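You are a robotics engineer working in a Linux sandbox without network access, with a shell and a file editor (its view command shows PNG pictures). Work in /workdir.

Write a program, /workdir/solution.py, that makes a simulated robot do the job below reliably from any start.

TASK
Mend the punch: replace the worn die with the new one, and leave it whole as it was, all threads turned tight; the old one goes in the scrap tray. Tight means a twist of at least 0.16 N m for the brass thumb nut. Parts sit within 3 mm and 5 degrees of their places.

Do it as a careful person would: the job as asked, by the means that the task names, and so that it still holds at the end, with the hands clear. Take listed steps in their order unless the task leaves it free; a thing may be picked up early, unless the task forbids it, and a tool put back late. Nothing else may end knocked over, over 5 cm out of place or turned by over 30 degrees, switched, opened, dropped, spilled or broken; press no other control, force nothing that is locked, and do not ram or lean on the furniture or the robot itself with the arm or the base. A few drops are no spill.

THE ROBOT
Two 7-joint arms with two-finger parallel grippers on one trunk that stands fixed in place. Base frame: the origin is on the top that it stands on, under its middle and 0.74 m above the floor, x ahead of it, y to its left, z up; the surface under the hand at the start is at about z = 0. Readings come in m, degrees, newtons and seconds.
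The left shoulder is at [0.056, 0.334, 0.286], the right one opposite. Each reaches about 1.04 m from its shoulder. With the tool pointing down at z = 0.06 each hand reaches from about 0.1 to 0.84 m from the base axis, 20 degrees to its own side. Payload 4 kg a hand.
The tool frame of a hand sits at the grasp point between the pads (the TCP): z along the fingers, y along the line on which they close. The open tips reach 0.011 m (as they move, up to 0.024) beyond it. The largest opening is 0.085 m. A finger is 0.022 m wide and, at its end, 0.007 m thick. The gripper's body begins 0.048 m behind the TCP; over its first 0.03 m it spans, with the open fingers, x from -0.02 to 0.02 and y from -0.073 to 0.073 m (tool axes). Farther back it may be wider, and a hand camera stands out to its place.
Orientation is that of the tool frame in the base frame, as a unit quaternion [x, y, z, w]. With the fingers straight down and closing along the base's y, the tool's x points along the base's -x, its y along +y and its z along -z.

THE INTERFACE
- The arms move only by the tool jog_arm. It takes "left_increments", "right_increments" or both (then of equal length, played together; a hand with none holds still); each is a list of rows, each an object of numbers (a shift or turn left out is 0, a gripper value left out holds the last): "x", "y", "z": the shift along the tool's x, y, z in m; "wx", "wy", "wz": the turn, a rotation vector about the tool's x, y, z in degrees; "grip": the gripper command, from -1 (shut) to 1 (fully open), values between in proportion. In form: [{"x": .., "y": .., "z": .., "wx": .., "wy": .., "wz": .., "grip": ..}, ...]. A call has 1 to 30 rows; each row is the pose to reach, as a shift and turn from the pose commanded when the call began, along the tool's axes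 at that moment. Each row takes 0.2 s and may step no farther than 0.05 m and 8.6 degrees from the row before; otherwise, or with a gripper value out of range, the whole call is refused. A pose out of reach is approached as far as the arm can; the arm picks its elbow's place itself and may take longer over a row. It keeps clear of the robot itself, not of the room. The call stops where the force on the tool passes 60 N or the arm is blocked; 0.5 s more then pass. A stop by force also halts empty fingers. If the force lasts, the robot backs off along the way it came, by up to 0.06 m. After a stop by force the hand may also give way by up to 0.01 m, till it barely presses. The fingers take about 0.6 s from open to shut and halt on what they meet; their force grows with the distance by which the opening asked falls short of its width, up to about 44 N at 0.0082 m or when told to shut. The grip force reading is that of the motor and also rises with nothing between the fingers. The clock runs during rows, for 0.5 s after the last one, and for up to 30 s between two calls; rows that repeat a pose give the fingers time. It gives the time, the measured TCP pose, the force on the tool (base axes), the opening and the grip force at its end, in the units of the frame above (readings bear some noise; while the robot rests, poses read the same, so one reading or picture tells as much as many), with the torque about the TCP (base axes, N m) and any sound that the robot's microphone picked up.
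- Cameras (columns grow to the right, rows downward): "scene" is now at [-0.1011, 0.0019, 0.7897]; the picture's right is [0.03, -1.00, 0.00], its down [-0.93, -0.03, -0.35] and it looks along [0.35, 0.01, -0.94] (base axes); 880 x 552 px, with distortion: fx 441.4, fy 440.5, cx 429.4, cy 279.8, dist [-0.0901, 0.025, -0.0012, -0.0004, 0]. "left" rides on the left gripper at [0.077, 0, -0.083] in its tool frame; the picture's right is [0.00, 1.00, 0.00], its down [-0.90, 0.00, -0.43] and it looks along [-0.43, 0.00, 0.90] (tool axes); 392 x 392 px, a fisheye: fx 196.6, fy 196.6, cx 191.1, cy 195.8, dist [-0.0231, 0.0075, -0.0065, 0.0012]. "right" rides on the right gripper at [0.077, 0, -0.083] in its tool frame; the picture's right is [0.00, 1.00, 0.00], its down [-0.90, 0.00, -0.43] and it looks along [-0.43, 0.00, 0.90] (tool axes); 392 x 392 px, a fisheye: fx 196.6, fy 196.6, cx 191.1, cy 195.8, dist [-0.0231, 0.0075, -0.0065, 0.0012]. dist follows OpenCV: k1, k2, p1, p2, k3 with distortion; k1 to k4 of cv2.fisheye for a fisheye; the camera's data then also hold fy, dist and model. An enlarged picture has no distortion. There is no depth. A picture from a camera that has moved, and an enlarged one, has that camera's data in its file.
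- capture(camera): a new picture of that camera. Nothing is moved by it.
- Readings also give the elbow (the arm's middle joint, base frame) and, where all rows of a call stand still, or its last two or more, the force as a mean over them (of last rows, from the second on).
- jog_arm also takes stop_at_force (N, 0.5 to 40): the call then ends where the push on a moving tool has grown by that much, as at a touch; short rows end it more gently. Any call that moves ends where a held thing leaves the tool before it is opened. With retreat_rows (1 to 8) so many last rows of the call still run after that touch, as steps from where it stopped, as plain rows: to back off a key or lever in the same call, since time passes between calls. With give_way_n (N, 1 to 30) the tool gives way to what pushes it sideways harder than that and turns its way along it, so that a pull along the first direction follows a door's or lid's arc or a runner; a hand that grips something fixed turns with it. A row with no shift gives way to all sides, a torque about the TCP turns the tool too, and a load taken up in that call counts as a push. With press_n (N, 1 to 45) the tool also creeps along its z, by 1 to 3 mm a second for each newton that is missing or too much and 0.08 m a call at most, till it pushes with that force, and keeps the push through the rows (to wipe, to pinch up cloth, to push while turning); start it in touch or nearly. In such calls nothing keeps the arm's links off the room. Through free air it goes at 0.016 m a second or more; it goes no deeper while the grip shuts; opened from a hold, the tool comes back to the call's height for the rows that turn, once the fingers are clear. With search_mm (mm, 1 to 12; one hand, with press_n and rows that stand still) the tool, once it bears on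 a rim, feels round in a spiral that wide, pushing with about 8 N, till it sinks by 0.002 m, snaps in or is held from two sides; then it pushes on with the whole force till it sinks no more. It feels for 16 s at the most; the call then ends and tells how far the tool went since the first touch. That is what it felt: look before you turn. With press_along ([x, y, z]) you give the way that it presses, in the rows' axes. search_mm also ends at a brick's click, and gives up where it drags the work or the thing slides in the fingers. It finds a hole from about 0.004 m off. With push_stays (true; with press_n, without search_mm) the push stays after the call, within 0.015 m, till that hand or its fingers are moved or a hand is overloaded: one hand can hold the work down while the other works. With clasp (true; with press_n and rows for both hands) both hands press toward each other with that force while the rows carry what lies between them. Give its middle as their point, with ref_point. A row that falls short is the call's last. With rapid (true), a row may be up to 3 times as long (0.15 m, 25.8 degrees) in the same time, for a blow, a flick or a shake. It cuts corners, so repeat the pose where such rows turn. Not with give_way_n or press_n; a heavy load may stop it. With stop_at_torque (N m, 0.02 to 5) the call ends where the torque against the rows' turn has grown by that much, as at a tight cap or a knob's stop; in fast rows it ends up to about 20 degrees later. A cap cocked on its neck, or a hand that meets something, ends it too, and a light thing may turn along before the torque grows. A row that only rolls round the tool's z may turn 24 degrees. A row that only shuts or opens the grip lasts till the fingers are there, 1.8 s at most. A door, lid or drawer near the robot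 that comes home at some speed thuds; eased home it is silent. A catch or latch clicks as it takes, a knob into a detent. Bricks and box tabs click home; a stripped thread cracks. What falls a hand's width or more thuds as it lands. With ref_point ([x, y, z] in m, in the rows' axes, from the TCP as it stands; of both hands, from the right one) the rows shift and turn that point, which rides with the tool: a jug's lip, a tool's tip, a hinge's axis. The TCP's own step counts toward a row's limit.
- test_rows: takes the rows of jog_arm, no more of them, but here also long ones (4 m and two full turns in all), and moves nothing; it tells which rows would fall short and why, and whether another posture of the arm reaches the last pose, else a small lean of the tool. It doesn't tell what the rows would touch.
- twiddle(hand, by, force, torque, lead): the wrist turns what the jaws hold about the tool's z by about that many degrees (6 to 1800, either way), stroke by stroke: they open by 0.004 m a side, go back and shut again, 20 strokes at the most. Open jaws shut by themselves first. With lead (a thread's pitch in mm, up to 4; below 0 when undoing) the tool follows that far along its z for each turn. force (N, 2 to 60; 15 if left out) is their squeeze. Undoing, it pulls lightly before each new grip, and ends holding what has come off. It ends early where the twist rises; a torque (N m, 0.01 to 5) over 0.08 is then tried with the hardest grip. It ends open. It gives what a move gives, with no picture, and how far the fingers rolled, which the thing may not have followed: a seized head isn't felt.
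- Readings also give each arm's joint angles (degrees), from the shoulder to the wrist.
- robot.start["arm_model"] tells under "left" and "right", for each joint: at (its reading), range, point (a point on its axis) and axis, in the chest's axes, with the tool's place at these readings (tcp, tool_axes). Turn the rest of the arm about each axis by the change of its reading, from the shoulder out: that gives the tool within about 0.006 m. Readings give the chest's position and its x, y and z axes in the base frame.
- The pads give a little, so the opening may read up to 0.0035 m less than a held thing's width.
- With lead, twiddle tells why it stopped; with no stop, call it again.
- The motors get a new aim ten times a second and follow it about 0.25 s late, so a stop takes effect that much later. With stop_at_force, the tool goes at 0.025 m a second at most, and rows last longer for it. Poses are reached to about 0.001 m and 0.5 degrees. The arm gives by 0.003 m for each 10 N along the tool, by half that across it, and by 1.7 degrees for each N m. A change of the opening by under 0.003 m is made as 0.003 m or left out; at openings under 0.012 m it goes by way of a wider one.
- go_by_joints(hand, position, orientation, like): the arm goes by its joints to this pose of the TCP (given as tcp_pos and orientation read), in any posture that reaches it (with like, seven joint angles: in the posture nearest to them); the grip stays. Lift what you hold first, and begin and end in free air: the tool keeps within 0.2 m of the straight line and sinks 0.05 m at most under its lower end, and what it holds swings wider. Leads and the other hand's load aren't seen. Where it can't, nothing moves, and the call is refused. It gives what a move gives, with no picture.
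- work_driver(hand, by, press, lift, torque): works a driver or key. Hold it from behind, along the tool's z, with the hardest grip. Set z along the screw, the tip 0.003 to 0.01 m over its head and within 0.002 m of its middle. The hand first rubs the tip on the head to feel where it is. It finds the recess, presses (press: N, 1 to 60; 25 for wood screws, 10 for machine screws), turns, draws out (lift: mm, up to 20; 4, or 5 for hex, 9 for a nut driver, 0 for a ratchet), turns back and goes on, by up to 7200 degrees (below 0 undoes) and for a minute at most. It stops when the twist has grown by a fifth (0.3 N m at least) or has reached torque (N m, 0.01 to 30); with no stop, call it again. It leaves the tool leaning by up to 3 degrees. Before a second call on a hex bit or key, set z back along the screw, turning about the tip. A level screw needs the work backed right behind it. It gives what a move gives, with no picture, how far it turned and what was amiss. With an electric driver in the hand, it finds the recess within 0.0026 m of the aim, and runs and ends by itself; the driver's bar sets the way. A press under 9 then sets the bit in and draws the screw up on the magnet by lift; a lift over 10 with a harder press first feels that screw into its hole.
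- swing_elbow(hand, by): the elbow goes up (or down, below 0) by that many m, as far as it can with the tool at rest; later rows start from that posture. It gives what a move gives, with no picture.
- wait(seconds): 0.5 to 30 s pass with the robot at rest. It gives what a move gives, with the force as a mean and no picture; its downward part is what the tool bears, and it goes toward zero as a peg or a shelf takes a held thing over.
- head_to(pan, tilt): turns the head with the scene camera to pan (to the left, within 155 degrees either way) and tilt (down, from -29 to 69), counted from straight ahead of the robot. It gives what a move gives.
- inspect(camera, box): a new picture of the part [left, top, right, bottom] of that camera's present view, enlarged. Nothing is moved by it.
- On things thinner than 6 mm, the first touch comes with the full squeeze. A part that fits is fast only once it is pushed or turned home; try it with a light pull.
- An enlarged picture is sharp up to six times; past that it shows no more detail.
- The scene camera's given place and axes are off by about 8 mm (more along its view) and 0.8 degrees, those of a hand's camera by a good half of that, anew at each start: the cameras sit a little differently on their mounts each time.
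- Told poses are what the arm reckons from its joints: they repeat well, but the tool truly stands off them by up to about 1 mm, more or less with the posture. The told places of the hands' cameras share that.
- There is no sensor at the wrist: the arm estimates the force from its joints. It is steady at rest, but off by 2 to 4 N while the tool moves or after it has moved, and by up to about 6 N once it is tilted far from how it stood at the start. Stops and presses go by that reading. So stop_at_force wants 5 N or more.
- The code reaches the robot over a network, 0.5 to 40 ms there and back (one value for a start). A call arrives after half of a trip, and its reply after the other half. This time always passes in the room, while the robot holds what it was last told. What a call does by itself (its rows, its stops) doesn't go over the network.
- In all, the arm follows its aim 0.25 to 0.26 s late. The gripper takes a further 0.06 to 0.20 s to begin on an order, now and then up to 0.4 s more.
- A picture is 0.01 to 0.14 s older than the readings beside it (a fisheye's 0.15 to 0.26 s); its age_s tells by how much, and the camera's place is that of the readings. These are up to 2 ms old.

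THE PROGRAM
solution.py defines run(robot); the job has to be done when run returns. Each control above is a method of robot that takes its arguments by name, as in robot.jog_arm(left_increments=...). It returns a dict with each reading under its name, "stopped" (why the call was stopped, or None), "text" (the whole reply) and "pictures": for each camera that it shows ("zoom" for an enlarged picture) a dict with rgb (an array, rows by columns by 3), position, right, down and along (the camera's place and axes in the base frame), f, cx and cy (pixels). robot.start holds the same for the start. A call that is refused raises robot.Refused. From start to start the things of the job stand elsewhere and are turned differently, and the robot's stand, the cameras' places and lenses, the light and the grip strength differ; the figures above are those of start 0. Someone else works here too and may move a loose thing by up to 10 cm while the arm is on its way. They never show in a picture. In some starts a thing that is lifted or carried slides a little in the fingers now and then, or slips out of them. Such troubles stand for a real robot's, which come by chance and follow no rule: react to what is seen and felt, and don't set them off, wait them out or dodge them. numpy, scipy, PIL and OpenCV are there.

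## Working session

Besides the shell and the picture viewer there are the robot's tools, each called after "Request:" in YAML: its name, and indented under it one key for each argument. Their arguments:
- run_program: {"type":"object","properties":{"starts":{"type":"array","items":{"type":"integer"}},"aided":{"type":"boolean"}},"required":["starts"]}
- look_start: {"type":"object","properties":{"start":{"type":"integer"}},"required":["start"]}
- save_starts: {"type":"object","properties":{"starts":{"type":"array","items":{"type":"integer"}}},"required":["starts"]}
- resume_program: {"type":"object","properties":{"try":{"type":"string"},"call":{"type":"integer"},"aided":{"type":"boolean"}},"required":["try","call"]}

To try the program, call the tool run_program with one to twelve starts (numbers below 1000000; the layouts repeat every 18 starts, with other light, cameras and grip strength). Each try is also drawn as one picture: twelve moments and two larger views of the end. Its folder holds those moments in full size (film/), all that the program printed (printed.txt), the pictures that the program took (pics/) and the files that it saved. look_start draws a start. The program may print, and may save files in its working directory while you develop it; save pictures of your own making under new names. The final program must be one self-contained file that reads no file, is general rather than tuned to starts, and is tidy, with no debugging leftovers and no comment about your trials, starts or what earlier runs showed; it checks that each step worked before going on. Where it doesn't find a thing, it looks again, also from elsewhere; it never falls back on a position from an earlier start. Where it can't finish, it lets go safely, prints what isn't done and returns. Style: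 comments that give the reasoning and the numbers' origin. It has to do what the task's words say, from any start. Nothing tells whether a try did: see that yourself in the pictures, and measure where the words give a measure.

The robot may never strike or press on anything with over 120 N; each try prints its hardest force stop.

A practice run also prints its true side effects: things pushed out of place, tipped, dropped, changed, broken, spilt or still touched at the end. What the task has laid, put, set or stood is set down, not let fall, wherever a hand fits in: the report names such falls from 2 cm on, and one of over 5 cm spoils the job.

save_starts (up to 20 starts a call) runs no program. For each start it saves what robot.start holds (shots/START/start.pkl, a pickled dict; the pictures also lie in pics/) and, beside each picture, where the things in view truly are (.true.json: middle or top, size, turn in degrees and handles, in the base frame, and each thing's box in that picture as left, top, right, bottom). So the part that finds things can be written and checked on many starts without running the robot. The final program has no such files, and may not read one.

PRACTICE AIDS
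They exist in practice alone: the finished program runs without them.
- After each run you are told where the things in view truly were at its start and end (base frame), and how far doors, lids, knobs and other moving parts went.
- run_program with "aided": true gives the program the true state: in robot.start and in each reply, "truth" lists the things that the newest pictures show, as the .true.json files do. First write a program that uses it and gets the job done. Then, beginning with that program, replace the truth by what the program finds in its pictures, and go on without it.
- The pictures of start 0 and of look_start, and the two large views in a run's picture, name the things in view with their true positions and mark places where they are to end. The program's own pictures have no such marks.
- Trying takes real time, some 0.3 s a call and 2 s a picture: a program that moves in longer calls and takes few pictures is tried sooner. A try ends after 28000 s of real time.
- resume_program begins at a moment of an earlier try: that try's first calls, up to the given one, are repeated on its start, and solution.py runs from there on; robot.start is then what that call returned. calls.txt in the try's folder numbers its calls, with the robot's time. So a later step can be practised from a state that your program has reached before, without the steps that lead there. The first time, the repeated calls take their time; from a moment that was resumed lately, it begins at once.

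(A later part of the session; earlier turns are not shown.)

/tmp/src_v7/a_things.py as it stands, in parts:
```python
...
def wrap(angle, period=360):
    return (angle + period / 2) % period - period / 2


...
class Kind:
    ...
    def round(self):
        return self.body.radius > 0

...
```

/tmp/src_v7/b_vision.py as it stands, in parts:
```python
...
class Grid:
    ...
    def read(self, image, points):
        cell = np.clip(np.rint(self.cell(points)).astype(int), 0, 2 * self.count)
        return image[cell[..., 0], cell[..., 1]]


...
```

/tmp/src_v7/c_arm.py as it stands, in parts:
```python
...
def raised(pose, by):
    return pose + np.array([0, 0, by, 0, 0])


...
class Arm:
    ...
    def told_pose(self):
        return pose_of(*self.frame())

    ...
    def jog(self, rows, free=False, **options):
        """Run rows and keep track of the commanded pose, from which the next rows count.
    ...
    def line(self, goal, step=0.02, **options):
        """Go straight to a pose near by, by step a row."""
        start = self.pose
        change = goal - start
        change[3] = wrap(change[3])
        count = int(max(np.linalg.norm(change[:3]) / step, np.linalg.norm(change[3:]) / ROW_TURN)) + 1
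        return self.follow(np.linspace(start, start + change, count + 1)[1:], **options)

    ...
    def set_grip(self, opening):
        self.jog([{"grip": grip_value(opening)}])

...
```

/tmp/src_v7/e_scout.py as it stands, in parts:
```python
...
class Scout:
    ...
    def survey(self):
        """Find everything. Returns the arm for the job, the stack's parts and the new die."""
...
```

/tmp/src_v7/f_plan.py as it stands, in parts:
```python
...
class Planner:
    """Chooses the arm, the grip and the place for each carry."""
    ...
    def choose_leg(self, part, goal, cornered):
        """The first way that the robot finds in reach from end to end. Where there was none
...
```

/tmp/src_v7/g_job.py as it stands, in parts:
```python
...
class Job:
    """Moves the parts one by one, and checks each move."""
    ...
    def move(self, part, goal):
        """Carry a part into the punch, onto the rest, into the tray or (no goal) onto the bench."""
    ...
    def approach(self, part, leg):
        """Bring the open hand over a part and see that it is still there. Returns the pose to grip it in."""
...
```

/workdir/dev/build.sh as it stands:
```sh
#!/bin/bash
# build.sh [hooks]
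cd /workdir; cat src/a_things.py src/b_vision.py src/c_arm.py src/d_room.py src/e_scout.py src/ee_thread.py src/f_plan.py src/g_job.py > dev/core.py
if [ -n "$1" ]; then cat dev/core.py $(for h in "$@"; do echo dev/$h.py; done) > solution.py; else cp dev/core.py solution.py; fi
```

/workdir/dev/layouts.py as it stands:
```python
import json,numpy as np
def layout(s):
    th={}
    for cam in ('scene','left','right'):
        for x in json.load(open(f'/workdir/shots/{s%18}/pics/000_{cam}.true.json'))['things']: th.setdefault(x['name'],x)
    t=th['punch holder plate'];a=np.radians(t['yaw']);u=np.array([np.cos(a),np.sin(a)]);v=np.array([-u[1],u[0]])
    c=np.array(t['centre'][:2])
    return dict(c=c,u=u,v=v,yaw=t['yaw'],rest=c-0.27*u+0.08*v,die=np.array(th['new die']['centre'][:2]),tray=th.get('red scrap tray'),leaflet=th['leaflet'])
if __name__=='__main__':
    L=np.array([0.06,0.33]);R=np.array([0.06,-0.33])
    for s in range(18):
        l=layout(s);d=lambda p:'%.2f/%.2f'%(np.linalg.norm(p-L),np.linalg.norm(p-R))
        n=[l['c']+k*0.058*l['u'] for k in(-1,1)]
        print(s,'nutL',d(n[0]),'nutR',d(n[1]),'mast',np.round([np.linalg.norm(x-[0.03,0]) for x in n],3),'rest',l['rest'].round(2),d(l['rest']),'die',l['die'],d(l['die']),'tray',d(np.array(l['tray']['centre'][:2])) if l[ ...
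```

```bash
cd /workdir && cat src/f_plan.py
```

```text
# ------------------------------------------------------------------------- choosing how to carry a part

LEANS = (0, 10, -10, 17, -17, 24, -24, 30, -30)
STEEP_LEANS = range(-50, 61, 10)    # beyond these the camera or the palm meets the bench
DRAG = 0.04         # far enough to make room for a finger beside a part
OTHER_ARM = 12      # the cost of fetching it, and of measuring its camera

# A way to take a part; the pose is None for a part that is held already.
Pick = namedtuple("Pick", "cost grip pose")
# One carry: the hand's poses at both ends, the place as a row of x, y, z, yaw and cost,
# and what that place is on (None: the bench).
Leg = namedtuple("Leg", "grip pick put place onto")


def lean_cost(lean):
    return (lean / 14) ** 2


def jaws_round(kind, width=None):
    """The hand as balls, while it closes on such a part."""
    return hand_balls(kind.width + CLEARANCE, width or kind.width)


def handles(part):
    """Where the jaws can close on a fallen part: each a point, the line of closing and the width.
    They close level, and turn the part square to them from up to 35 degrees off."""
    kind, middle, (along, across, up) = part.kind, part.middle, part.axes.T
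    round_about = [line for line in toward(heading(up) + np.arange(0, 180, 22.5)) if abs(line @ up) < 0.2]
    if kind.round:
        # Gripped nearer one end, it can be stood on the other with the fingers clear of the bench.
        found = [(middle + shift * up, line, kind.width)
                 for line, shift in product(round_about, (-0.009, -0.005, 0.005, 0.009))]
        found += [(middle + rise * UP, up, kind.height) for rise in (0, 0.007)]
    else:
        # Beside its middle a plate is taken between the knob and a bore.
        found = [(middle + u * along + shift * up, across, kind.width)
                 for u, shift in product((-0.028, 0, 0.028), (0.001, 0.006))]
        found += [(middle + u * along + 0.004 * UP, up, kind.body.high) for u in (-0.028, 0.028)]
    if kind is HOLDER and part.tipped < 100:        # tipped farther, the plate overhangs its knob
        found += [(part.at(z=KNOB.high - 0.012), line, 2 * KNOB.radius) for line in round_about]
    return [handle for handle in found if abs(handle[1][2]) < np.sin(np.radians(35))]


class Planner:
    """Chooses the arm, the grip and the place for each carry."""

    def __init__(self, pilot, main):
        self.pilot, self.room, self.arms, self.main = pilot, pilot.room, pilot.rig.arms, main
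        nuts = [seat for seat in self.room.seats.values() if seat.kind is NUT]
        self.threads = [Thread(main, nut, self.free_sweep(nut)) for nut in nuts]

    def free_sweep(self, nut):
        """The yaws through which the hand can best undo a nut: up to half a turn."""
        yaws = np.arange(0, 720, ROLL_STEP)
        poses = poses_for(nut.middle, plain_grip(self.main, NUT).middle, yaws, 0)
        costs = self.room.cost(self.main, poses, jaws_round(NUT), nut, LOOK_HEIGHT)
        spans = [slice(first, first + count)
                 for first, count in product(range(360 // ROLL_STEP), range(5, 180 // ROLL_STEP + 2))]
        sweeps = cheapest_first((costs[span].mean() - len(yaws[span]) / 2, yaws[span]) for span in spans)
        if not sweeps:
            raise Stuck(f"there is no room to turn the {nut.name}")
        return sweeps[0][1]

    def thread_at(self, part, foot):
        """For a nut whose foot is on a stud, that stud's thread; else None."""
        for thread in self.threads if part.kind is NUT else ():
            if abs(foot[2] - NUT.seat) < 0.011 and apart(foot, thread.seat.foot) < 0.004:
                return thread
        return None

    # --- taking

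    def plain_pick(self, grip, part):
        """The best way to take an upright part with this grip."""
        yaws = np.arange(0, 360, 15) if part.kind.round else [part.yaw + grip.side]
        if thread := self.thread_at(part, part.foot):
            yaws = thread.sweep[:1]
        poses = poses_for(part.middle, grip.middle, yaws, grip.lean)
        costs = self.room.cost(grip.arm, poses, jaws_round(part.kind), part, LOOK_HEIGHT)
        costs += lean_cost(grip.lean) + OTHER_ARM * (grip.arm is not self.main)
        return Pick(costs.min(), grip, poses[costs.argmin()])

    def fallen_picks(self, part):
        """All ways to take a part anyhow, for one that is not upright or is hemmed in."""
        turns, skews, leans = np.array(list(product((90, 270), (0, 15, -15) if part.tipped else (0,), STEEP_LEANS))).T
        up = part.axes[:, 2]
        for arm, (point, line, width) in product(self.arms, handles(part)):
            poses = poses_for(point, (tip_depth(width) - BITE) * UP, heading(line) + turns + skews, leans)
            costs = self.room.cost(arm, poses, jaws_round(part.kind, width), part, LOOK_HEIGHT)
            costs += lean_cost(leans) + np.abs(skews) / 3 + OTHER_ARM * (arm is not self.main)
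            costs += 400 * np.linalg.norm(point - part.middle)      # held off its middle, it may swing
            for cost, pose, skew in cheapest_first(zip(costs, poses, skews)):
                square = pose - (0, 0, 0, skew, 0)
                top = up @ tool_axes(square) * ((0, 1, 0) if abs(line @ up) > 0.5 else (1, 0, 1))
                middle = (part.middle - pose[:3]) @ tool_axes(pose)
                yield Pick(cost, Grip(arm, width, pose[4], square[3] - part.yaw, middle, unit(top), True), pose)

    # --- putting down

    def places_on(self, onto, part):
        """Where the part may stand on a thing (None: the bench), as rows of x, y, z, yaw and cost."""
        room = self.room
        if onto is None:
            return room.bench_places(part)
        if onto is room.base:
            return np.array([(*room.seats[part].foot, room.seats[part].yaw, 0)])
        if onto is room.rest:       # it is 12 mm deeper than the holder is wide, and also bears it askew
            choices = product((0, -0.007, 0.007, -0.014, 0.014), (0, 180), range(-45, 46, 15))
            return np.array([(*onto.at(0, v, REST.height), onto.yaw + turn + skew, 70 * abs(v) + abs(skew) / 25)
                             for v, turn, skew in choices])
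        return np.array([(*onto.at(u, v, TRAY.body.high), onto.yaw, 60 * np.hypot(u, v))
                         for u in np.linspace(-0.03, 0.03, 5) for v in (-0.012, 0, 0.012)])

    def places_to_lie(self, part):
        """Places for a part on its side, with its top to the right of the yaw,
        where there is room to lean the hand in from that end."""
        places = self.room.bench_places(part, lying=True)
        places[:, 2] = part.kind.width / 2 - part.kind.waist
        ends = places[:, :3] + part.kind.waist * UP + (part.kind.height - part.kind.waist) * toward(places[:, 3] - 90)
        poses = np.array([poses_for(ends, tip_depth(0) * UP, places[:, 3] + turn, lean)
                          for turn, lean in ((-90, -35), (90, 55))])
        places[:, 4] += self.room.cost(self.main, poses, jaws_round(part.kind), part, LOOK_HEIGHT).min(0)
        return places

    def puts(self, grip, lean, part, places):
        """For each place, the cost and the pose of the best way to put the part there at this lean."""
        top = grip.top(lean)
        sides = -90 - heading(top) if abs(top[2]) < 0.5 else np.arange(0, 360, 15) if part.kind.round else grip.side
        yaws = places[:, 3:4] + sides
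        if len(places) == 1 and (thread := self.thread_at(part, places[0, :3])):
            yaws = thread.sweep[None, -1:]
        poses = poses_for(places[:, None, :3] + part.kind.waist * UP, grip.middle, yaws, lean)
        costs = self.room.cost(grip.arm, poses, jaws_round(part.kind, grip.width), part, LOOK_HEIGHT)
        return costs.min(1) + places[:, 4] + lean_cost(lean), poses[np.arange(len(places)), costs.argmin(1)]

    # --- from end to end

    def best_legs(self, part, pairs, onto, places):
        """The best legs to the places, from pairs of a pick and the hand's lean at the far end."""
        places, legs = places[np.isfinite(places[:, 4])], []
        for pick, lean in pairs if len(places) else ():
            costs, poses = self.puts(pick.grip, lean, part, places)
            # With the best place, take a few that are not its neighbours.
            legs += [(pick.cost + costs[i], Leg(pick.grip, pick.pose, poses[i], places[i], onto))
                     for i in np.argsort(costs)[[0, *range(2, min(len(costs), 30), 9)]]]
        legs = [leg for _, leg in cheapest_first(legs)]
        return legs[:8] + legs[8:40:4] + [leg for leg in legs[8:] if leg.grip.arm is not legs[0].grip.arm][:4]

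    def landings(self, picks, tipped, settle):
        """For each arm and each lean at the far end, the best pick that brings the part there
        tipped by one of these angles, or near enough for it to settle by itself."""
        best = {}
        for pick, lean in product(picks, range(STEEP_LEANS[0], STEEP_LEANS[-1] + 1, 5)):
            off = np.abs(np.degrees(np.arccos(np.clip(pick.grip.top(lean)[2], -1, 1))) - tipped).min()
            off += abs(pick.grip.up[1] * (lean - pick.grip.lean))       # held by its faces, it is to stay level
            if off <= settle:
                best.setdefault((pick.grip.arm, lean), []).append(pick._replace(cost=pick.cost + off / 3))
        return [(cheapest_first(found)[0], lean) for (_, lean), found in best.items()]

    def plain_grips(self, part, at_punch):
        """Only the main arm knows the punch well enough. It works there upright;
        the holder alone may need a lean, to reach as far as its rest."""
        arms = [self.main] if at_punch else self.arms
        leans = (0,) if at_punch and part.kind is not HOLDER else LEANS
        return [plain_grip(arm, part.kind, lean, side)
                for arm, lean, side in product(arms, leans, (0,) if part.kind.round else (0, 180))]

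    def onward(self, part, stops, goal):
        """For each of the stops, the cost of carrying the part from there straight to its goal."""
        grips, places = self.plain_grips(part, goal is self.room.base), self.places_on(goal, part)
        best = cheapest_first((self.puts(grip, grip.lean, part, places)[0].min(), grip) for grip in grips)
        best = best if part.kind is HOLDER else best[:3]        # its few places each need a lean of their own
        return np.min([cost + self.puts(grip, grip.lean, part, stops)[0] for cost, grip in best], 0, initial=np.inf)

    def legs(self, part, goal, hold):
        """Ways to carry an upright part to its goal, the best first; then, for where no one grip
        does at both ends, ways to a place from which another grip does."""
        room = self.room
        picks = [Pick(0, hold.grip, None)] if hold else cheapest_first(
            self.plain_pick(grip, part) for grip in self.plain_grips(part, room.on_punch(part)))
        pairs, places = [(pick, pick.grip.lean) for pick in picks], self.places_on(goal, part)
        if goal is None:
            yield from self.best_legs(part, pairs[:3], None, places)
            return
        tipping = 24 if goal is room.tray else 0        # scrap may be set down on its edge, and settles
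        direct = [(pick._replace(cost=pick.cost + abs(end.lean - lean) / 10), end.lean)
                  for (pick, lean), end in product(pairs, self.plain_grips(part, goal is room.base))
                  if end.arm is pick.grip.arm and end.side == pick.grip.side and abs(end.lean - lean) <= tipping]
        yield from self.best_legs(part, direct, goal, places)
        stops = self.places_on(room.stand_for(part), part)
        stops[:, 4] += self.onward(part, stops, goal)
        yield from self.best_legs(part, pairs[:8], room.stand_for(part), stops)

    def righting_legs(self, part, hold):
        """Ways to stand a fallen part up: the hand leans one way as it takes it, and the other way
        as it puts it down. Then, for where that needs more room or more than a quarter turn,
        ways to lay it on its side in the open, or at least to bring it there upside down."""
        kind, stand = part.kind, self.room.stand_for(part)
        picks = [Pick(0, hold.grip, None)] if hold else list(self.fallen_picks(part))
        places = self.places_on(stand, part)
        if kind is HOLDER:      # turned the wrong way on its rest, it needs one more move by its knob
            places[:, 4] += np.minimum(self.onward(part, places, self.room.base), 60)
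        # A round part topples from 37 degrees on when it stands, a nut on its rim from 20.
        standing = self.landings(picks, (0, 180 * kind.reversible), 20 if kind.round else 3)
        yield from self.best_legs(part, standing, stand, places)
        # A plate that is held by its sides would come to stand on its end.
        picks = [pick for pick in picks if kind.round or pick.grip.width < kind.width]
        for tipped in (90, 180) if kind is NUT else (90,):
            lying = self.landings(picks, tipped, 10 if kind.round else 3)
            yield from self.best_legs(part, lying, None, self.places_to_lie(part))

    def choose_leg(self, part, goal, cornered):
        """The first way that the robot finds in reach from end to end. Where there was none
        before, an upright part may also be fetched into the open like a fallen one."""
        room, held = self.room, next((arm.hold for arm in self.arms if arm.hold), None)
        if held.unsure if held else part.tipped:
            legs = self.righting_legs(part, held)
        elif cornered and not held and not room.on_punch(part):
            legs = chain(self.legs(part, goal, None), self.righting_legs(part, None))
        else:
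            legs = self.legs(part, goal, held)
        for leg in legs:
            arm = leg.grip.arm
            ways, start, hold = [], arm.pose, held or Hold(part, leg.pick, leg.grip)
            if not held:
                ways = [room.route(arm, start, raised(leg.pick, LOOK_HEIGHT), part.kind.width + CLEARANCE), [leg.pick]]
                start = room.clear_of(leg.pick, hold)
            ways += [room.route(arm, start, room.clear_of(leg.put, hold), leg.grip.width, hold), [leg.put]]
            if all(way is not None for way in ways):
                self.pilot.make_room_for(arm)
                if arm.can_follow(ways):
                    return leg
        raise NoWay(f"there is no way to carry the {part.name}")

    def choose_drag(self, part):
        """For a part that no grip gets at: an arm, its pose with the shut finger tips on the part,
        and the shift that draws the part out into the open."""
        room, drags = self.room, []
        points = part.at(*cloud(part.kind).T)
        top = np.r_[part.middle[:2], points[:, 2].max()]
        girth = np.pad((points - part.middle)[:, :2] @ tool_axes(np.zeros(5))[:2], ((0, 0), (0, 1)))
        yaws, leans = np.array(list(product(np.arange(0, 360, 20), range(-45, 46, 15)))).T
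        poses = poses_for(top, tip_depth(0) * UP, yaws, leans)
        # Leaning, the tips touch with their lower corner.
        poses[:, :3] += FINGER_HALF_WIDTH * np.sign(leans)[:, None] * tool_axes(poses)[..., 0]
        for shift in np.pad(DRAG * toward(np.arange(0, 360, 30)), ((0, 0), (0, 2))):
            # Best is a track that is clear, and ends where the part is easy to take.
            track = np.r_[part.middle, 0, 0] + np.linspace(0.1, 1, 10)[:, None] * shift
            from_middle = room.gaps(track, np.zeros((1, 4)), room.others(part))
            if from_middle.min() < min(from_middle[0].min(), 0) - 0.001:
                continue        # it would shove something along
            cost = 60 * lack(room.gaps(track, girth, room.others(part)), 0.03).sum(1).mean()
            cost += 30 * room.edge_cost(track[-1])
            cost += min([70] + [pick.cost for pick in self.fallen_picks(part.posed(track[-1, :3]))])
            for arm in self.arms:
                costs = sum(room.cost(arm, ends, hand_balls(0), part, LOOK_HEIGHT) for ends in (poses, poses + shift))
                costs += cost + (leans / 7) ** 2
                drags.append((costs.min(), arm, poses[costs.argmin()], shift))
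        for _, arm, pose, shift in cheapest_first(drags)[:6]:
            way = room.route(arm, arm.pose, raised(pose, LOOK_HEIGHT), 0)
            if way is not None and arm.can_follow([way, [pose], [pose + shift]]):
                return arm, pose, shift
        raise NoWay(f"no hand gets at the {part.name}")
```

```bash
cd /workdir && cat > dev/tight.py <<'E'


# ---- dev probe: break-away torque of the nuts, as found and as left
def _work(self):
    main, stack, new_die = self.scout.survey()
    room = self.room
    self.planner = Planner(self.pilot, main)
    self.steps = []

    def probe(nut, label):
        leg = self.planner.choose_leg(nut, None, 0)
        pick = self.approach(nut, leg)
        main.line(raised(pick, 0.028)); main.line(pick, 0.005, stop_at_force=10)
        base = []
        for k in range(4):
            main.jog([{"wz": -1.5}] * 3); base.append(main.read('torque')[2])
        main.set_grip(0)
        y0, out = main.told_pose[3], []
        for k in range(22):
            main.jog([{"wz": -0.7 if k < 8 else -2.0 if k < 16 else -6.0}] * 3)
            out.append('%.0f:%d' % (wrap(main.told_pose[3] - y0), round(100 * (main.read('torque')[2] - np.mean(base)))))
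        print(label, nut.name, 'open', np.round(base, 2), ' '.join(out))
        main.set_grip(0.045); main.line(raised(main.pose, 0.05))
    for nut in stack[-2:]:
        probe(nut, 'found')
        self.move(nut, None); self.move(nut, room.base)
        probe(nut, 'left ')


Job.work = _work
E
dev/build.sh tight
```

```text
(no output)
```

Request:
run_program:
  starts: [112,113,120]
  aided: true

```text
start 112: the program ran to its end; ended at 733 s after 367 calls; force stops 0; side effects: none; picture: runs/026_start112/film.png
truly, at the start (base frame, m): new die middle [0.229, 0.124, 0.01], turned -142.0 degrees; yellow stripper plate middle [0.119, 0.108, 0.042], turned -83.0 degrees; red urethane spring middle [0.112, 0.166, 0.063], turned -83.0 degrees; red urethane spring middle [0.126, 0.05, 0.063], turned -83.0 degrees; punch holder plate middle [0.119, 0.108, 0.082], turned -83.0 degrees; brass thumb nut middle [0.112, 0.166, 0.104], turned -83.0 degrees; brass thumb nut middle [0.126, 0.05, 0.104], turned -83.0 degrees; scrap tray top [0.216, -0.172, 0.005], turned -83.0 degrees; safety goggles middle [0.39, 0.667, 0.037], turned -98.0 degrees; leaflet middle [0.378, 0.264, 0.133], turned -74.0 degrees; red scrap tray middle [0.216, -0.172, 0.016], turned -83.0 degrees
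truly, at the end (base frame, m): new die middle [0.229, 0.124, 0.01], turned -142.0 degrees; yellow stripper plate middle [0.119, 0.108, 0.042], turned -83.0 degrees; punch holder plate middle [0.119, 0.108, 0.082], turned -83.0 degrees; brass thumb nut middle [0.112, 0.166, 0.104], turned 26.0 degrees; brass thumb nut middle [0.126, 0.05, 0.104], turned 38.0 degrees; scrap tray top [0.216, -0.172, 0.005], turned -83.0 degrees; safety goggles middle [0.39, 0.667, 0.037], turned -98.0 degrees
found left nut open [0.1  0.08 0.12 0.12] 0:-20 1:-32 1:-32 3:-32 3:-32 4:-34 4:-32 5:-34 7:-30 9:-30 11:-30 13:-32 15:-22 18:-20 19:-18 22:-18 27:1 33:3 40:-8 46:-14 51:-10 58:-2
left  left nut open [ 0.07  0.06 -0.01  0.05] 0:-15 1:-27 1:-31 2:-32 3:-28 3:-33 4:-27 5:-29 7:-32 9:-30 11:-31 13:-29 15:-25 17:-23 19:-20 21:-14 27:-10 33:-9 39:-13 45:-17 51:-4 57:-3
found right nut open [0.04 0.03 0.04 0.1 ] 1:-29 1:-28 2:-27 2:-31 3:-30 4:-34 5:-33 5:-33 7:-34 9:-27 11:-19 14:-19 16:-17 18:-14 20:-7 22:-12 28:-18 34:-16 40:-17 46:-19 52:-21 58:-11
left  right nut open [0.01 0.06 0.05 0.08] 0:-19 1:-28 2:-30 2:-28 3:-28 3:-29 4:-26 5:-28 7:-30 9:-30 11:-30 13:-27 15:-23 17:-20 19:-14 21:-14 27:-6 33:-2 39:-1 45:-5 51:-8 58:-10

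start 113: the program ran to its end; ended at 724 s after 363 calls; force stops 0; side effects: none; picture: runs/026_start113/film.png
truly, at the start (base frame, m): new die middle [0.298, -0.218, 0.01], turned -49.0 degrees; yellow stripper plate middle [0.199, -0.247, 0.042], turned -59.0 degrees; red urethane spring middle [0.169, -0.197, 0.063], turned -59.0 degrees; red urethane spring middle [0.229, -0.297, 0.063], turned -59.0 degrees; punch holder plate middle [0.199, -0.247, 0.082], turned -59.0 degrees; brass thumb nut middle [0.169, -0.197, 0.104], turned -59.0 degrees; brass thumb nut middle [0.229, -0.297, 0.104], turned -59.0 degrees; scrap tray top [0.399, -0.465, 0.005], turned -59.0 degrees; leaflet middle [0.473, -0.108, 0.133], turned -53.0 degrees; red scrap tray middle [0.399, -0.465, 0.016], turned -59.0 degrees
truly, at the end (base frame, m): new die middle [0.298, -0.218, 0.01], turned -49.0 degrees; yellow stripper plate middle [0.199, -0.247, 0.042], turned -59.0 degrees; red urethane spring middle [0.169, -0.197, 0.063], turned -59.0 degrees; red urethane spring middle [0.229, -0.297, 0.063], turned -59.0 degrees; punch holder plate middle [0.199, -0.247, 0.082], turned -59.0 degrees; brass thumb nut middle [0.169, -0.197, 0.104], turned 62.0 degrees; brass thumb nut middle [0.229, -0.297, 0.104], turned 53.0 degrees; scrap tray top [0.399, -0.465, 0.005], turned -59.0 degrees; leaflet middle [0.473, -0.108, 0.133], turned -53.0 degrees; safety goggles middle [0.223, 0.374, 0.037], turned -74.0 degrees
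found left nut open [ 0.02  0.02 -0.07 -0.05] 0:-21 1:-15 2:-17 3:-25 3:-12 4:-28 4:-15 5:-14 7:-12 9:-12 11:-18 13:-16 15:-13 17:-8 19:-19 22:-15 28:5 34:7 40:12 46:16 52:-1 58:11
left  left nut open [ 0.05  0.14 -0.02 -0.16] 0:-37 1:-41 2:-37 3:-30 3:-35 4:-44 4:-45 5:-28 7:-16 9:-22 11:-11 13:-22 15:-23 17:-2 19:-13 21:-6 28:-4 34:2 40:2 46:0 52:5 58:-7
found right nut open [ 0.09 -0.02  0.14  0.01] 0:-23 1:-22 2:-26 2:-24 3:-38 4:-36 4:-24 5:-24 7:-36 9:-16 11:-24 13:-20 15:-26 17:-29 19:-8 22:-8 27:-8 33:-8 40:-5 46:-12 52:9 58:-12
left  right nut open [-0.09 -0.04  0.03  0.07] 0:-23 1:-23 1:-17 2:-21 3:-27 4:-21 4:-21 5:-22 7:-24 9:-10 11:-32 13:-28 15:-18 17:-16 19:-2 21:-19 27:-2 33:-8 39:-1 46:-9 51:0 58:12

start 120: the program ran to its end; ended at 760 s after 367 calls; force stops 0; side effects: none; picture: runs/026_start120/film.png
truly, at the start (base frame, m): new die middle [0.274, 0.162, 0.01], turned 100.0 degrees; yellow stripper plate middle [0.176, 0.085, 0.042], turned -103.0 degrees; red urethane spring middle [0.19, 0.141, 0.063], turned -103.0 degrees; red urethane spring middle [0.163, 0.029, 0.063], turned -103.0 degrees; punch holder plate middle [0.176, 0.085, 0.082], turned -103.0 degrees; brass thumb nut middle [0.19, 0.141, 0.104], turned -103.0 degrees; brass thumb nut middle [0.163, 0.029, 0.104], turned -103.0 degrees; scrap tray top [0.167, -0.211, 0.005], turned -103.0 degrees; leaflet middle [0.497, 0.091, 0.133], turned -99.0 degrees; safety goggles middle [0.628, 0.512, 0.037], turned -118.0 degrees
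truly, at the end (base frame, m): new die middle [0.274, 0.162, 0.01], turned 100.0 degrees; yellow stripper plate middle [0.176, 0.085, 0.042], turned -103.0 degrees; red urethane spring middle [0.19, 0.141, 0.063], turned -103.0 degrees; red urethane spring middle [0.163, 0.029, 0.063], turned -103.0 degrees; punch holder plate middle [0.176, 0.085, 0.082], turned -103.0 degrees; brass thumb nut middle [0.19, 0.141, 0.104], turned 7.0 degrees; brass thumb nut middle [0.163, 0.029, 0.104], turned 8.0 degrees; scrap tray top [0.167, -0.211, 0.005], turned -103.0 degrees; ear defenders middle [0.362, -0.515, 0.041], turned -93.0 degrees
found left nut open [-0.1  -0.09 -0.06 -0.02] 0:-11 1:-13 1:-11 2:3 3:1 4:-13 4:-19 5:-20 7:-20 9:-18 11:-12 13:-21 15:-21 17:-28 19:-18 21:-12 27:-10 33:0 39:0 46:6 52:18 57:4
left  left nut open [0.04 0.11 0.03 0.16] 0:-24 1:-30 2:-24 2:-22 3:-26 4:-26 5:-34 5:-30 7:-43 9:-36 11:-26 13:-18 15:-22 18:-26 20:-18 22:-12 28:-10 34:-10 40:3 46:-4 52:-6 58:0
found right nut open [ 0.07 -0.04  0.02  0.08] 0:-15 1:-14 2:-12 2:-16 3:-22 4:-29 4:-26 5:-27 7:-40 9:-24 11:-19 13:-22 15:-17 17:-19 19:-28 21:-11 27:-6 33:-2 40:-6 45:1 52:2 58:8
left  right nut open [-0.09 -0.07  0.16  0.17] 0:-7 1:-20 2:-20 2:-21 3:-23 3:-21 4:-20 5:-13 7:-11 9:-22 11:-20 13:-16 15:-24 17:-24 19:-11 21:-3 28:-10 33:7 40:-5 45:1 52:1 57:-1
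```

```bash
cd /workdir && dev/build.sh && cmp solution.py dev/core.py && echo plain again
```

```text
plain again
```

```bash
cd /workdir && export OMP_NUM_THREADS=1 && awk 'length>120' solution.py; python3 dev/mock.py 3 15 | cut -c1-200; cmp solution.py dev/core.py && cp solution.py /tmp/solution_027.py && rm -rf /tmp/src_v8 && cp -r src /tmp/src_v8
```

```text
3  nut r0(-0.13,0.12)  nut r0(-0.18,-0.02)  hol r0(-0.27,0.08)  spr r0(-0.04,0.11)  spr r0(-0.21,0.19)  str r0(-0.31,0.21)  die r0(0.27,0.05)>-24  die r-17(0.06,0.11)* | sim 776 calls 378 pics 50 cpu 
15  nut l0(-0.18,-0.02)  nut l0(-0.29,0.21)  hol l0(-0.27,0.08)  spr l0(-0.38,0.17)  spr l0(-0.14,0.07)  str l0(-0.14,-0.10)  die l0(-0.36,0.26)*  die l10(0.27,-0.08)>30  die l17(-0.28,0.30)* | sim 81
```

Request:
run_program:
  starts: [124,125,126,127,128,129,130,131,132,133,134,135]

```text
start 124: the program ran to its end; ended at 948 s after 442 calls; force stops 0; side effects: none; picture: runs/027_start124/film.png
truly, at the start (base frame, m): new die middle [0.234, 0.022, 0.01], turned -123.0 degrees; yellow stripper plate middle [0.18, 0.158, 0.042], turned -89.0 degrees; red urethane spring middle [0.179, 0.216, 0.063], turned -89.0 degrees; red urethane spring middle [0.182, 0.1, 0.063], turned -89.0 degrees; punch holder plate middle [0.18, 0.158, 0.082], turned -89.0 degrees; brass thumb nut middle [0.179, 0.216, 0.104], turned -89.0 degrees; brass thumb nut middle [0.182, 0.1, 0.104], turned -89.0 degrees; scrap tray top [0.248, -0.13, 0.005], turned -89.0 degrees; leaflet middle [0.443, 0.266, 0.133], turned -77.0 degrees; red scrap tray middle [0.248, -0.13, 0.016], turned -89.0 degrees; safety goggles middle [0.507, 0.687, 0.037], turned -104.0 degrees
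truly, at the end (base frame, m): new die middle [0.18, 0.158, 0.026], turned -3.0 degrees; yellow stripper plate middle [0.18, 0.159, 0.042], turned -89.0 degrees; red urethane spring middle [0.179, 0.217, 0.063], turned -88.0 degrees; red urethane spring middle [0.181, 0.1, 0.063], turned -87.0 degrees; punch holder plate middle [0.181, 0.159, 0.082], turned -89.0 degrees; brass thumb nut middle [0.179, 0.216, 0.104], turned 86.0 degrees; brass thumb nut middle [0.182, 0.1, 0.104], turned 85.0 degrees; worn die middle [0.247, -0.129, 0.015], turned -133.0 degrees; scrap tray top [0.248, -0.13, 0.005], turned -89.0 degrees
the holder plate is not in the fingers; trying again

start 125: the program ran to its end; ended at 876 s after 431 calls; force stops 0; side effects: none; picture: runs/027_start125/film.png
truly, at the start (base frame, m): new die middle [0.124, -0.031, 0.01], turned -89.0 degrees; yellow stripper plate middle [0.21, -0.157, 0.042], turned -75.0 degrees; red urethane spring middle [0.195, -0.1, 0.063], turned -75.0 degrees; red urethane spring middle [0.224, -0.213, 0.063], turned -75.0 degrees; punch holder plate middle [0.21, -0.157, 0.082], turned -75.0 degrees; brass thumb nut middle [0.195, -0.1, 0.104], turned -75.0 degrees; brass thumb nut middle [0.224, -0.213, 0.104], turned -75.0 degrees; worn die middle [0.21, -0.157, 0.026], turned -75.0 degrees; scrap tray top [0.271, -0.379, 0.005], turned 102.0 degrees; leaflet middle [0.412, 0.008, 0.133], turned -70.0 degrees; red scrap tray middle [0.271, -0.379, 0.016], turned 102.0 degrees; ear defenders middle [0.655, -0.599, 0.041], turned -65.0 degrees
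truly, at the end (base frame, m): new die middle [0.209, -0.157, 0.026], turned -150.0 degrees; yellow stripper plate middle [0.21, -0.157, 0.042], turned -75.0 degrees; red urethane spring middle [0.195, -0.101, 0.063], turned -75.0 degrees; red urethane spring middle [0.224, -0.213, 0.063], turned -75.0 degrees; punch holder plate middle [0.21, -0.157, 0.082], turned -75.0 degrees; brass thumb nut middle [0.195, -0.1, 0.104], turned 95.0 degrees; brass thumb nut middle [0.224, -0.213, 0.104], turned 95.0 degrees; worn die middle [0.267, -0.381, 0.015], turned -40.0 degrees; scrap tray top [0.271, -0.379, 0.005], turned 102.0 degrees
the worn die is not in the fingers; trying again

start 126: the program ran to its end; ended at 928 s after 452 calls; force stops 0; side effects: none; picture: runs/027_start126/film.png
truly, at the start (base frame, m): new die middle [0.045, -0.131, 0.01], turned -87.0 degrees; yellow stripper plate middle [0.143, 0.107, 0.042], turned -88.0 degrees; red urethane spring middle [0.141, 0.165, 0.063], turned -88.0 degrees; red urethane spring middle [0.145, 0.049, 0.063], turned -88.0 degrees; punch holder plate middle [0.143, 0.107, 0.082], turned -88.0 degrees; brass thumb nut middle [0.141, 0.165, 0.104], turned -88.0 degrees; brass thumb nut middle [0.145, 0.049, 0.104], turned -88.0 degrees; scrap tray top [0.214, -0.18, 0.005], turned -88.0 degrees; leaflet middle [0.397, 0.177, 0.133], turned -94.0 degrees; red scrap tray middle [0.214, -0.18, 0.016], turned -88.0 degrees; safety goggles middle [0.462, 0.64, 0.037], turned -103.0 degrees
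truly, at the end (base frame, m): new die middle [0.143, 0.107, 0.026], turned -70.0 degrees; yellow stripper plate middle [0.143, 0.108, 0.042], turned -88.0 degrees; red urethane spring middle [0.141, 0.166, 0.063], turned -86.0 degrees; red urethane spring middle [0.145, 0.05, 0.063], turned -86.0 degrees; punch holder plate middle [0.143, 0.108, 0.082], turned -88.0 degrees; brass thumb nut middle [0.141, 0.165, 0.104], turned 86.0 degrees; brass thumb nut middle [0.145, 0.049, 0.104], turned -167.0 degrees; worn die middle [0.216, -0.178, 0.015], turned -147.0 degrees; scrap tray top [0.214, -0.18, 0.005], turned -88.0 degrees
the right nut is not where it was; trying again

start 127: the program ran to its end; ended at 1160 s after 593 calls; force stops 0; side effects: none; picture: runs/027_start127/film.png
truly, at the start (base frame, m): new die middle [0.025, -0.155, 0.01], turned -45.0 degrees; yellow stripper plate middle [0.156, -0.022, 0.042], turned -91.0 degrees; red urethane spring middle [0.158, 0.036, 0.063], turned -91.0 degrees; red urethane spring middle [0.155, -0.08, 0.063], turned -91.0 degrees; punch holder plate middle [0.156, -0.022, 0.082], turned -91.0 degrees; brass thumb nut middle [0.158, 0.036, 0.104], turned -91.0 degrees; brass thumb nut middle [0.155, -0.08, 0.104], turned -91.0 degrees; scrap tray top [0.21, -0.313, 0.005], turned -91.0 degrees; leaflet middle [0.459, 0.035, 0.133], turned -98.0 degrees; ear defenders middle [0.465, -0.569, 0.041], turned -81.0 degrees; red scrap tray middle [0.21, -0.313, 0.016], turned -91.0 degrees
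truly, at the end (base frame, m): new die middle [0.157, -0.022, 0.026], turned -121.0 degrees; yellow stripper plate middle [0.156, -0.022, 0.042], turned -91.0 degrees; red urethane spring middle [0.158, 0.036, 0.063], turned -92.0 degrees; red urethane spring middle [0.156, -0.08, 0.063], turned -93.0 degrees; punch holder plate middle [0.156, -0.022, 0.082], turned -91.0 degrees; brass thumb nut middle [0.158, 0.036, 0.104], turned 87.0 degrees; brass thumb nut middle [0.155, -0.08, 0.104], turned -18.0 degrees; worn die middle [0.219, -0.314, 0.015], turned -137.0 degrees; scrap tray top [0.21, -0.313, 0.005], turned -91.0 degrees; ear defenders middle [0.465, -0.569, 0.041], turned -81.0 degrees
the right nut is not in the fingers; trying again

start 128: the program ran to its end; ended at 873 s after 413 calls; force stops 0; side effects: none; picture: runs/027_start128/film.png
truly, at the start (base frame, m): new die middle [0.107, -0.059, 0.01], turned -128.0 degrees; yellow stripper plate middle [0.161, 0.082, 0.042], turned -95.0 degrees; punch holder plate middle [0.161, 0.082, 0.082], turned -95.0 degrees; brass thumb nut middle [0.166, 0.14, 0.104], turned -95.0 degrees; brass thumb nut middle [0.156, 0.024, 0.104], turned -95.0 degrees; scrap tray top [0.195, -0.212, 0.005], turned -95.0 degrees; leaflet middle [0.403, 0.001, 0.133], turned -93.0 degrees; red scrap tray middle [0.195, -0.212, 0.016], turned -95.0 degrees
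truly, at the end (base frame, m): new die middle [0.161, 0.082, 0.026], turned -73.0 degrees; yellow stripper plate middle [0.161, 0.082, 0.042], turned -95.0 degrees; punch holder plate middle [0.161, 0.082, 0.082], turned -95.0 degrees; brass thumb nut middle [0.166, 0.14, 0.104], turned -76.0 degrees; brass thumb nut middle [0.156, 0.024, 0.104], turned -94.0 degrees; worn die middle [0.188, -0.219, 0.015], turned -118.0 degrees; scrap tray top [0.195, -0.212, 0.005], turned -95.0 degrees
the left nut is not where it was; trying again

start 129: the program ran to its end; ended at 853 s after 410 calls; force stops 0; side effects: none; picture: runs/027_start129/film.png
truly, at the start (base frame, m): new die middle [0.004, -0.149, 0.01], turned -6.0 degrees; yellow stripper plate middle [0.172, -0.016, 0.042], turned -100.0 degrees; red urethane spring middle [0.182, 0.041, 0.063], turned -100.0 degrees; red urethane spring middle [0.162, -0.073, 0.063], turned -100.0 degrees; punch holder plate middle [0.172, -0.016, 0.082], turned -100.0 degrees; brass thumb nut middle [0.182, 0.041, 0.104], turned -100.0 degrees; brass thumb nut middle [0.162, -0.073, 0.104], turned -100.0 degrees; scrap tray top [0.18, -0.312, 0.005], turned -100.0 degrees; leaflet middle [0.42, -0.169, 0.133], turned -110.0 degrees; ear defenders middle [0.391, -0.604, 0.041], turned -90.0 degrees; red scrap tray middle [0.18, -0.312, 0.016], turned -100.0 degrees
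truly, at the end (base frame, m): new die middle [0.172, -0.016, 0.026], turned -136.0 degrees; yellow stripper plate middle [0.172, -0.016, 0.042], turned -100.0 degrees; red urethane spring middle [0.182, 0.042, 0.063], turned -95.0 degrees; red urethane spring middle [0.161, -0.073, 0.063], turned -95.0 degrees; punch holder plate middle [0.172, -0.016, 0.082], turned -100.0 degrees; brass thumb nut middle [0.182, 0.041, 0.104], turned -95.0 degrees; brass thumb nut middle [0.162, -0.073, 0.104], turned -95.0 degrees; worn die middle [0.185, -0.295, 0.015], turned -111.0 degrees; scrap tray top [0.18, -0.312, 0.005], turned -100.0 degrees; ear defenders middle [0.391, -0.604, 0.041], turned -90.0 degrees

start 130: the program ran to its end; ended at 1066 s after 484 calls; force stops 0; side effects: course press tool ear defenders on the floor; course press tool ear defenders was pushed out of place; course press tool ear defenders was dropped, not set down; picture: runs/027_start130/film.png
truly, at the start (base frame, m): new die middle [0.229, 0.124, 0.01], turned -142.0 degrees; yellow stripper plate middle [0.119, 0.108, 0.042], turned -83.0 degrees; red urethane spring middle [0.112, 0.166, 0.063], turned -83.0 degrees; red urethane spring middle [0.126, 0.05, 0.063], turned -83.0 degrees; punch holder plate middle [0.119, 0.108, 0.082], turned -83.0 degrees; brass thumb nut middle [0.112, 0.166, 0.104], turned -83.0 degrees; brass thumb nut middle [0.126, 0.05, 0.104], turned -83.0 degrees; scrap tray top [0.216, -0.172, 0.005], turned -83.0 degrees; leaflet middle [0.378, 0.264, 0.133], turned -74.0 degrees; red scrap tray middle [0.216, -0.172, 0.016], turned -83.0 degrees; safety goggles middle [0.39, 0.667, 0.037], turned -98.0 degrees
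truly, at the end (base frame, m): new die middle [0.119, 0.108, 0.026], turned -45.0 degrees; yellow stripper plate middle [0.119, 0.108, 0.042], turned -83.0 degrees; red urethane spring middle [0.112, 0.165, 0.063], turned -91.0 degrees; red urethane spring middle [0.126, 0.05, 0.063], turned -78.0 degrees; punch holder plate middle [0.119, 0.108, 0.082], turned -83.0 degrees; brass thumb nut middle [0.112, 0.166, 0.104], turned -79.0 degrees; brass thumb nut middle [0.126, 0.05, 0.104], turned -80.0 degrees; worn die middle [0.208, -0.174, 0.015], turned -134.0 degrees; scrap tray top [0.216, -0.172, 0.005], turned -83.0 degrees; safety goggles middle [0.39, 0.667, 0.037], turned -98.0 degrees
the holder plate finds no footing; trying again

start 131: the program ran to its end; ended at 999 s after 508 calls; force stops 0; side effects: none; picture: runs/027_start131/film.png
truly, at the start (base frame, m): new die middle [0.298, -0.218, 0.01], turned -49.0 degrees; yellow stripper plate middle [0.199, -0.247, 0.042], turned -59.0 degrees; red urethane spring middle [0.169, -0.197, 0.063], turned -59.0 degrees; red urethane spring middle [0.229, -0.297, 0.063], turned -59.0 degrees; punch holder plate middle [0.199, -0.247, 0.082], turned -59.0 degrees; brass thumb nut middle [0.169, -0.197, 0.104], turned -59.0 degrees; brass thumb nut middle [0.229, -0.297, 0.104], turned -59.0 degrees; worn die middle [0.199, -0.247, 0.026], turned -59.0 degrees; scrap tray top [0.4, -0.465, 0.005], turned -59.0 degrees; leaflet middle [0.473, -0.108, 0.133], turned -53.0 degrees; red scrap tray middle [0.4, -0.465, 0.016], turned -59.0 degrees; ear defenders middle [0.751, -0.545, 0.041], turned -49.0 degrees
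truly, at the end (base frame, m): yellow stripper plate middle [0.199, -0.247, 0.042], turned -59.0 degrees; red urethane spring middle [0.169, -0.198, 0.063], turned -57.0 degrees; red urethane spring middle [0.229, -0.297, 0.063], turned -163.0 degrees; punch holder plate middle [0.198, -0.247, 0.082], turned -59.0 degrees; brass thumb nut middle [0.169, -0.197, 0.104], turned 115.0 degrees; brass thumb nut middle [0.229, -0.297, 0.104], turned -56.0 degrees; worn die middle [0.38, -0.437, 0.015], turned -26.0 degrees; scrap tray top [0.4, -0.465, 0.005], turned -59.0 degrees; leaflet middle [0.473, -0.108, 0.133], turned -53.0 degrees; safety goggles middle [0.223, 0.374, 0.037], turned -74.0 degrees
the tray is not where it was; trying again
the right spring is not where it was; trying again
the left nut does not go home; trying again
the left nut does not go home; trying again

start 132: the program ran to its end; ended at 895 s after 447 calls; force stops 0; side effects: none; picture: runs/027_start132/film.png
truly, at the start (base frame, m): new die middle [0.257, 0.158, 0.01], turned 60.0 degrees; yellow stripper plate middle [0.158, 0.121, 0.042], turned -103.0 degrees; red urethane spring middle [0.171, 0.177, 0.063], turned -103.0 degrees; red urethane spring middle [0.144, 0.065, 0.063], turned -103.0 degrees; punch holder plate middle [0.158, 0.121, 0.082], turned -103.0 degrees; brass thumb nut middle [0.171, 0.177, 0.104], turned -103.0 degrees; brass thumb nut middle [0.144, 0.065, 0.104], turned -103.0 degrees; scrap tray top [0.15, -0.175, 0.005], turned -103.0 degrees; leaflet middle [0.416, 0.014, 0.133], turned -89.0 degrees; safety goggles middle [0.607, 0.55, 0.037], turned -118.0 degrees; red scrap tray middle [0.15, -0.175, 0.016], turned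 -103.0 degrees
truly, at the end (base frame, m): new die middle [0.158, 0.121, 0.026], turned 2.0 degrees; yellow stripper plate middle [0.157, 0.121, 0.042], turned -103.0 degrees; red urethane spring middle [0.171, 0.178, 0.063], turned -101.0 degrees; punch holder plate middle [0.158, 0.121, 0.082], turned -103.0 degrees; brass thumb nut middle [0.171, 0.177, 0.104], turned -98.0 degrees; brass thumb nut middle [0.144, 0.065, 0.104], turned -97.0 degrees; worn die middle [0.149, -0.179, 0.015], turned -138.0 degrees; scrap tray top [0.15, -0.175, 0.005], turned -103.0 degrees; ear defenders middle [0.347, -0.477, 0.041], turned -93.0 degrees
the worn die is not in the fingers; trying again
the worn die is not in the fingers; trying again

start 133: the program ran to its end; ended at 833 s after 398 calls; force stops 0; side effects: none; picture: runs/027_start133/film.png
truly, at the start (base frame, m): new die middle [0.213, 0.085, 0.01], turned 53.0 degrees; yellow stripper plate middle [0.123, 0.089, 0.042], turned -80.0 degrees; red urethane spring middle [0.113, 0.146, 0.063], turned -80.0 degrees; red urethane spring middle [0.133, 0.032, 0.063], turned -80.0 degrees; punch holder plate middle [0.123, 0.089, 0.082], turned -80.0 degrees; brass thumb nut middle [0.113, 0.146, 0.104], turned -80.0 degrees; brass thumb nut middle [0.133, 0.032, 0.104], turned -80.0 degrees; scrap tray top [0.231, -0.187, 0.005], turned -80.0 degrees; leaflet middle [0.424, 0.084, 0.133], turned -92.0 degrees; safety goggles middle [0.371, 0.659, 0.037], turned -95.0 degrees; red scrap tray middle [0.231, -0.187, 0.016], turned -80.0 degrees; ear defenders middle [0.53, -0.389, 0.041], turned -70.0 degrees
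truly, at the end (base frame, m): new die middle [0.123, 0.089, 0.026], turned 122.0 degrees; yellow stripper plate middle [0.123, 0.089, 0.042], turned -81.0 degrees; red urethane spring middle [0.113, 0.147, 0.063], turned -71.0 degrees; red urethane spring middle [0.133, 0.031, 0.063], turned -71.0 degrees; punch holder plate middle [0.123, 0.089, 0.082], turned -80.0 degrees; brass thumb nut middle [0.113, 0.146, 0.104], turned -79.0 degrees; brass thumb nut middle [0.133, 0.032, 0.104], turned 99.0 degrees; worn die middle [0.232, -0.19, 0.015], turned -147.0 degrees; scrap tray top [0.231, -0.187, 0.005], turned -80.0 degrees; safety goggles middle [0.371, 0.659, 0.037], turned -95.0 degrees

start 134: the program ran to its end; ended at 856 s after 405 calls; force stops 0; side effects: none; picture: runs/027_start134/film.png
truly, at the start (base frame, m): new die middle [0.259, 0.018, 0.01], turned -8.0 degrees; yellow stripper plate middle [0.17, 0.096, 0.042], turned -87.0 degrees; red urethane spring middle [0.168, 0.153, 0.063], turned -87.0 degrees; red urethane spring middle [0.173, 0.038, 0.063], turned -87.0 degrees; punch holder plate middle [0.17, 0.096, 0.082], turned -87.0 degrees; brass thumb nut middle [0.168, 0.153, 0.104], turned -87.0 degrees; brass thumb nut middle [0.173, 0.038, 0.104], turned -87.0 degrees; scrap tray top [0.245, -0.191, 0.005], turned -87.0 degrees; leaflet middle [0.46, 0.107, 0.133], turned -76.0 degrees; safety goggles middle [0.483, 0.632, 0.037], turned -102.0 degrees; red scrap tray middle [0.245, -0.191, 0.016], turned -87.0 degrees
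truly, at the end (base frame, m): new die middle [0.171, 0.096, 0.026], turned 54.0 degrees; yellow stripper plate middle [0.171, 0.096, 0.042], turned -87.0 degrees; red urethane spring middle [0.168, 0.154, 0.063], turned -85.0 degrees; red urethane spring middle [0.173, 0.038, 0.063], turned 5.0 degrees; punch holder plate middle [0.17, 0.096, 0.082], turned -87.0 degrees; brass thumb nut middle [0.168, 0.153, 0.104], turned 85.0 degrees; brass thumb nut middle [0.173, 0.038, 0.104], turned 86.0 degrees; worn die middle [0.249, -0.192, 0.015], turned -148.0 degrees; scrap tray top [0.245, -0.191, 0.005], turned -87.0 degrees

start 135: the program ran to its end; ended at 861 s after 404 calls; force stops 0; side effects: none; picture: runs/027_start135/film.png
truly, at the start (base frame, m): new die middle [0.267, -0.028, 0.01], turned 15.0 degrees; yellow stripper plate middle [0.174, 0.097, 0.042], turned -84.0 degrees; red urethane spring middle [0.168, 0.155, 0.063], turned -84.0 degrees; red urethane spring middle [0.181, 0.04, 0.063], turned -84.0 degrees; punch holder plate middle [0.174, 0.097, 0.082], turned -84.0 degrees; brass thumb nut middle [0.168, 0.155, 0.104], turned -84.0 degrees; brass thumb nut middle [0.181, 0.04, 0.104], turned -84.0 degrees; scrap tray top [0.266, -0.184, 0.005], turned -84.0 degrees; leaflet middle [0.466, 0.148, 0.133], turned -82.0 degrees; red scrap tray middle [0.266, -0.184, 0.016], turned -84.0 degrees; ear defenders middle [0.552, -0.404, 0.041], turned -74.0 degrees; safety goggles middle [0.454, 0.652, 0.037], turned -99.0 degrees
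truly, at the end (base frame, m): new die middle [0.174, 0.098, 0.026], turned 6.0 degrees; yellow stripper plate middle [0.174, 0.097, 0.042], turned -83.0 degrees; red urethane spring middle [0.167, 0.156, 0.063], turned -167.0 degrees; red urethane spring middle [0.181, 0.04, 0.063], turned -92.0 degrees; punch holder plate middle [0.174, 0.098, 0.082], turned -84.0 degrees; brass thumb nut middle [0.168, 0.155, 0.104], turned 84.0 degrees; brass thumb nut middle [0.181, 0.04, 0.104], turned 86.0 degrees; worn die middle [0.262, -0.178, 0.015], turned -129.0 degrees; scrap tray top [0.266, -0.184, 0.005], turned -84.0 degrees
```

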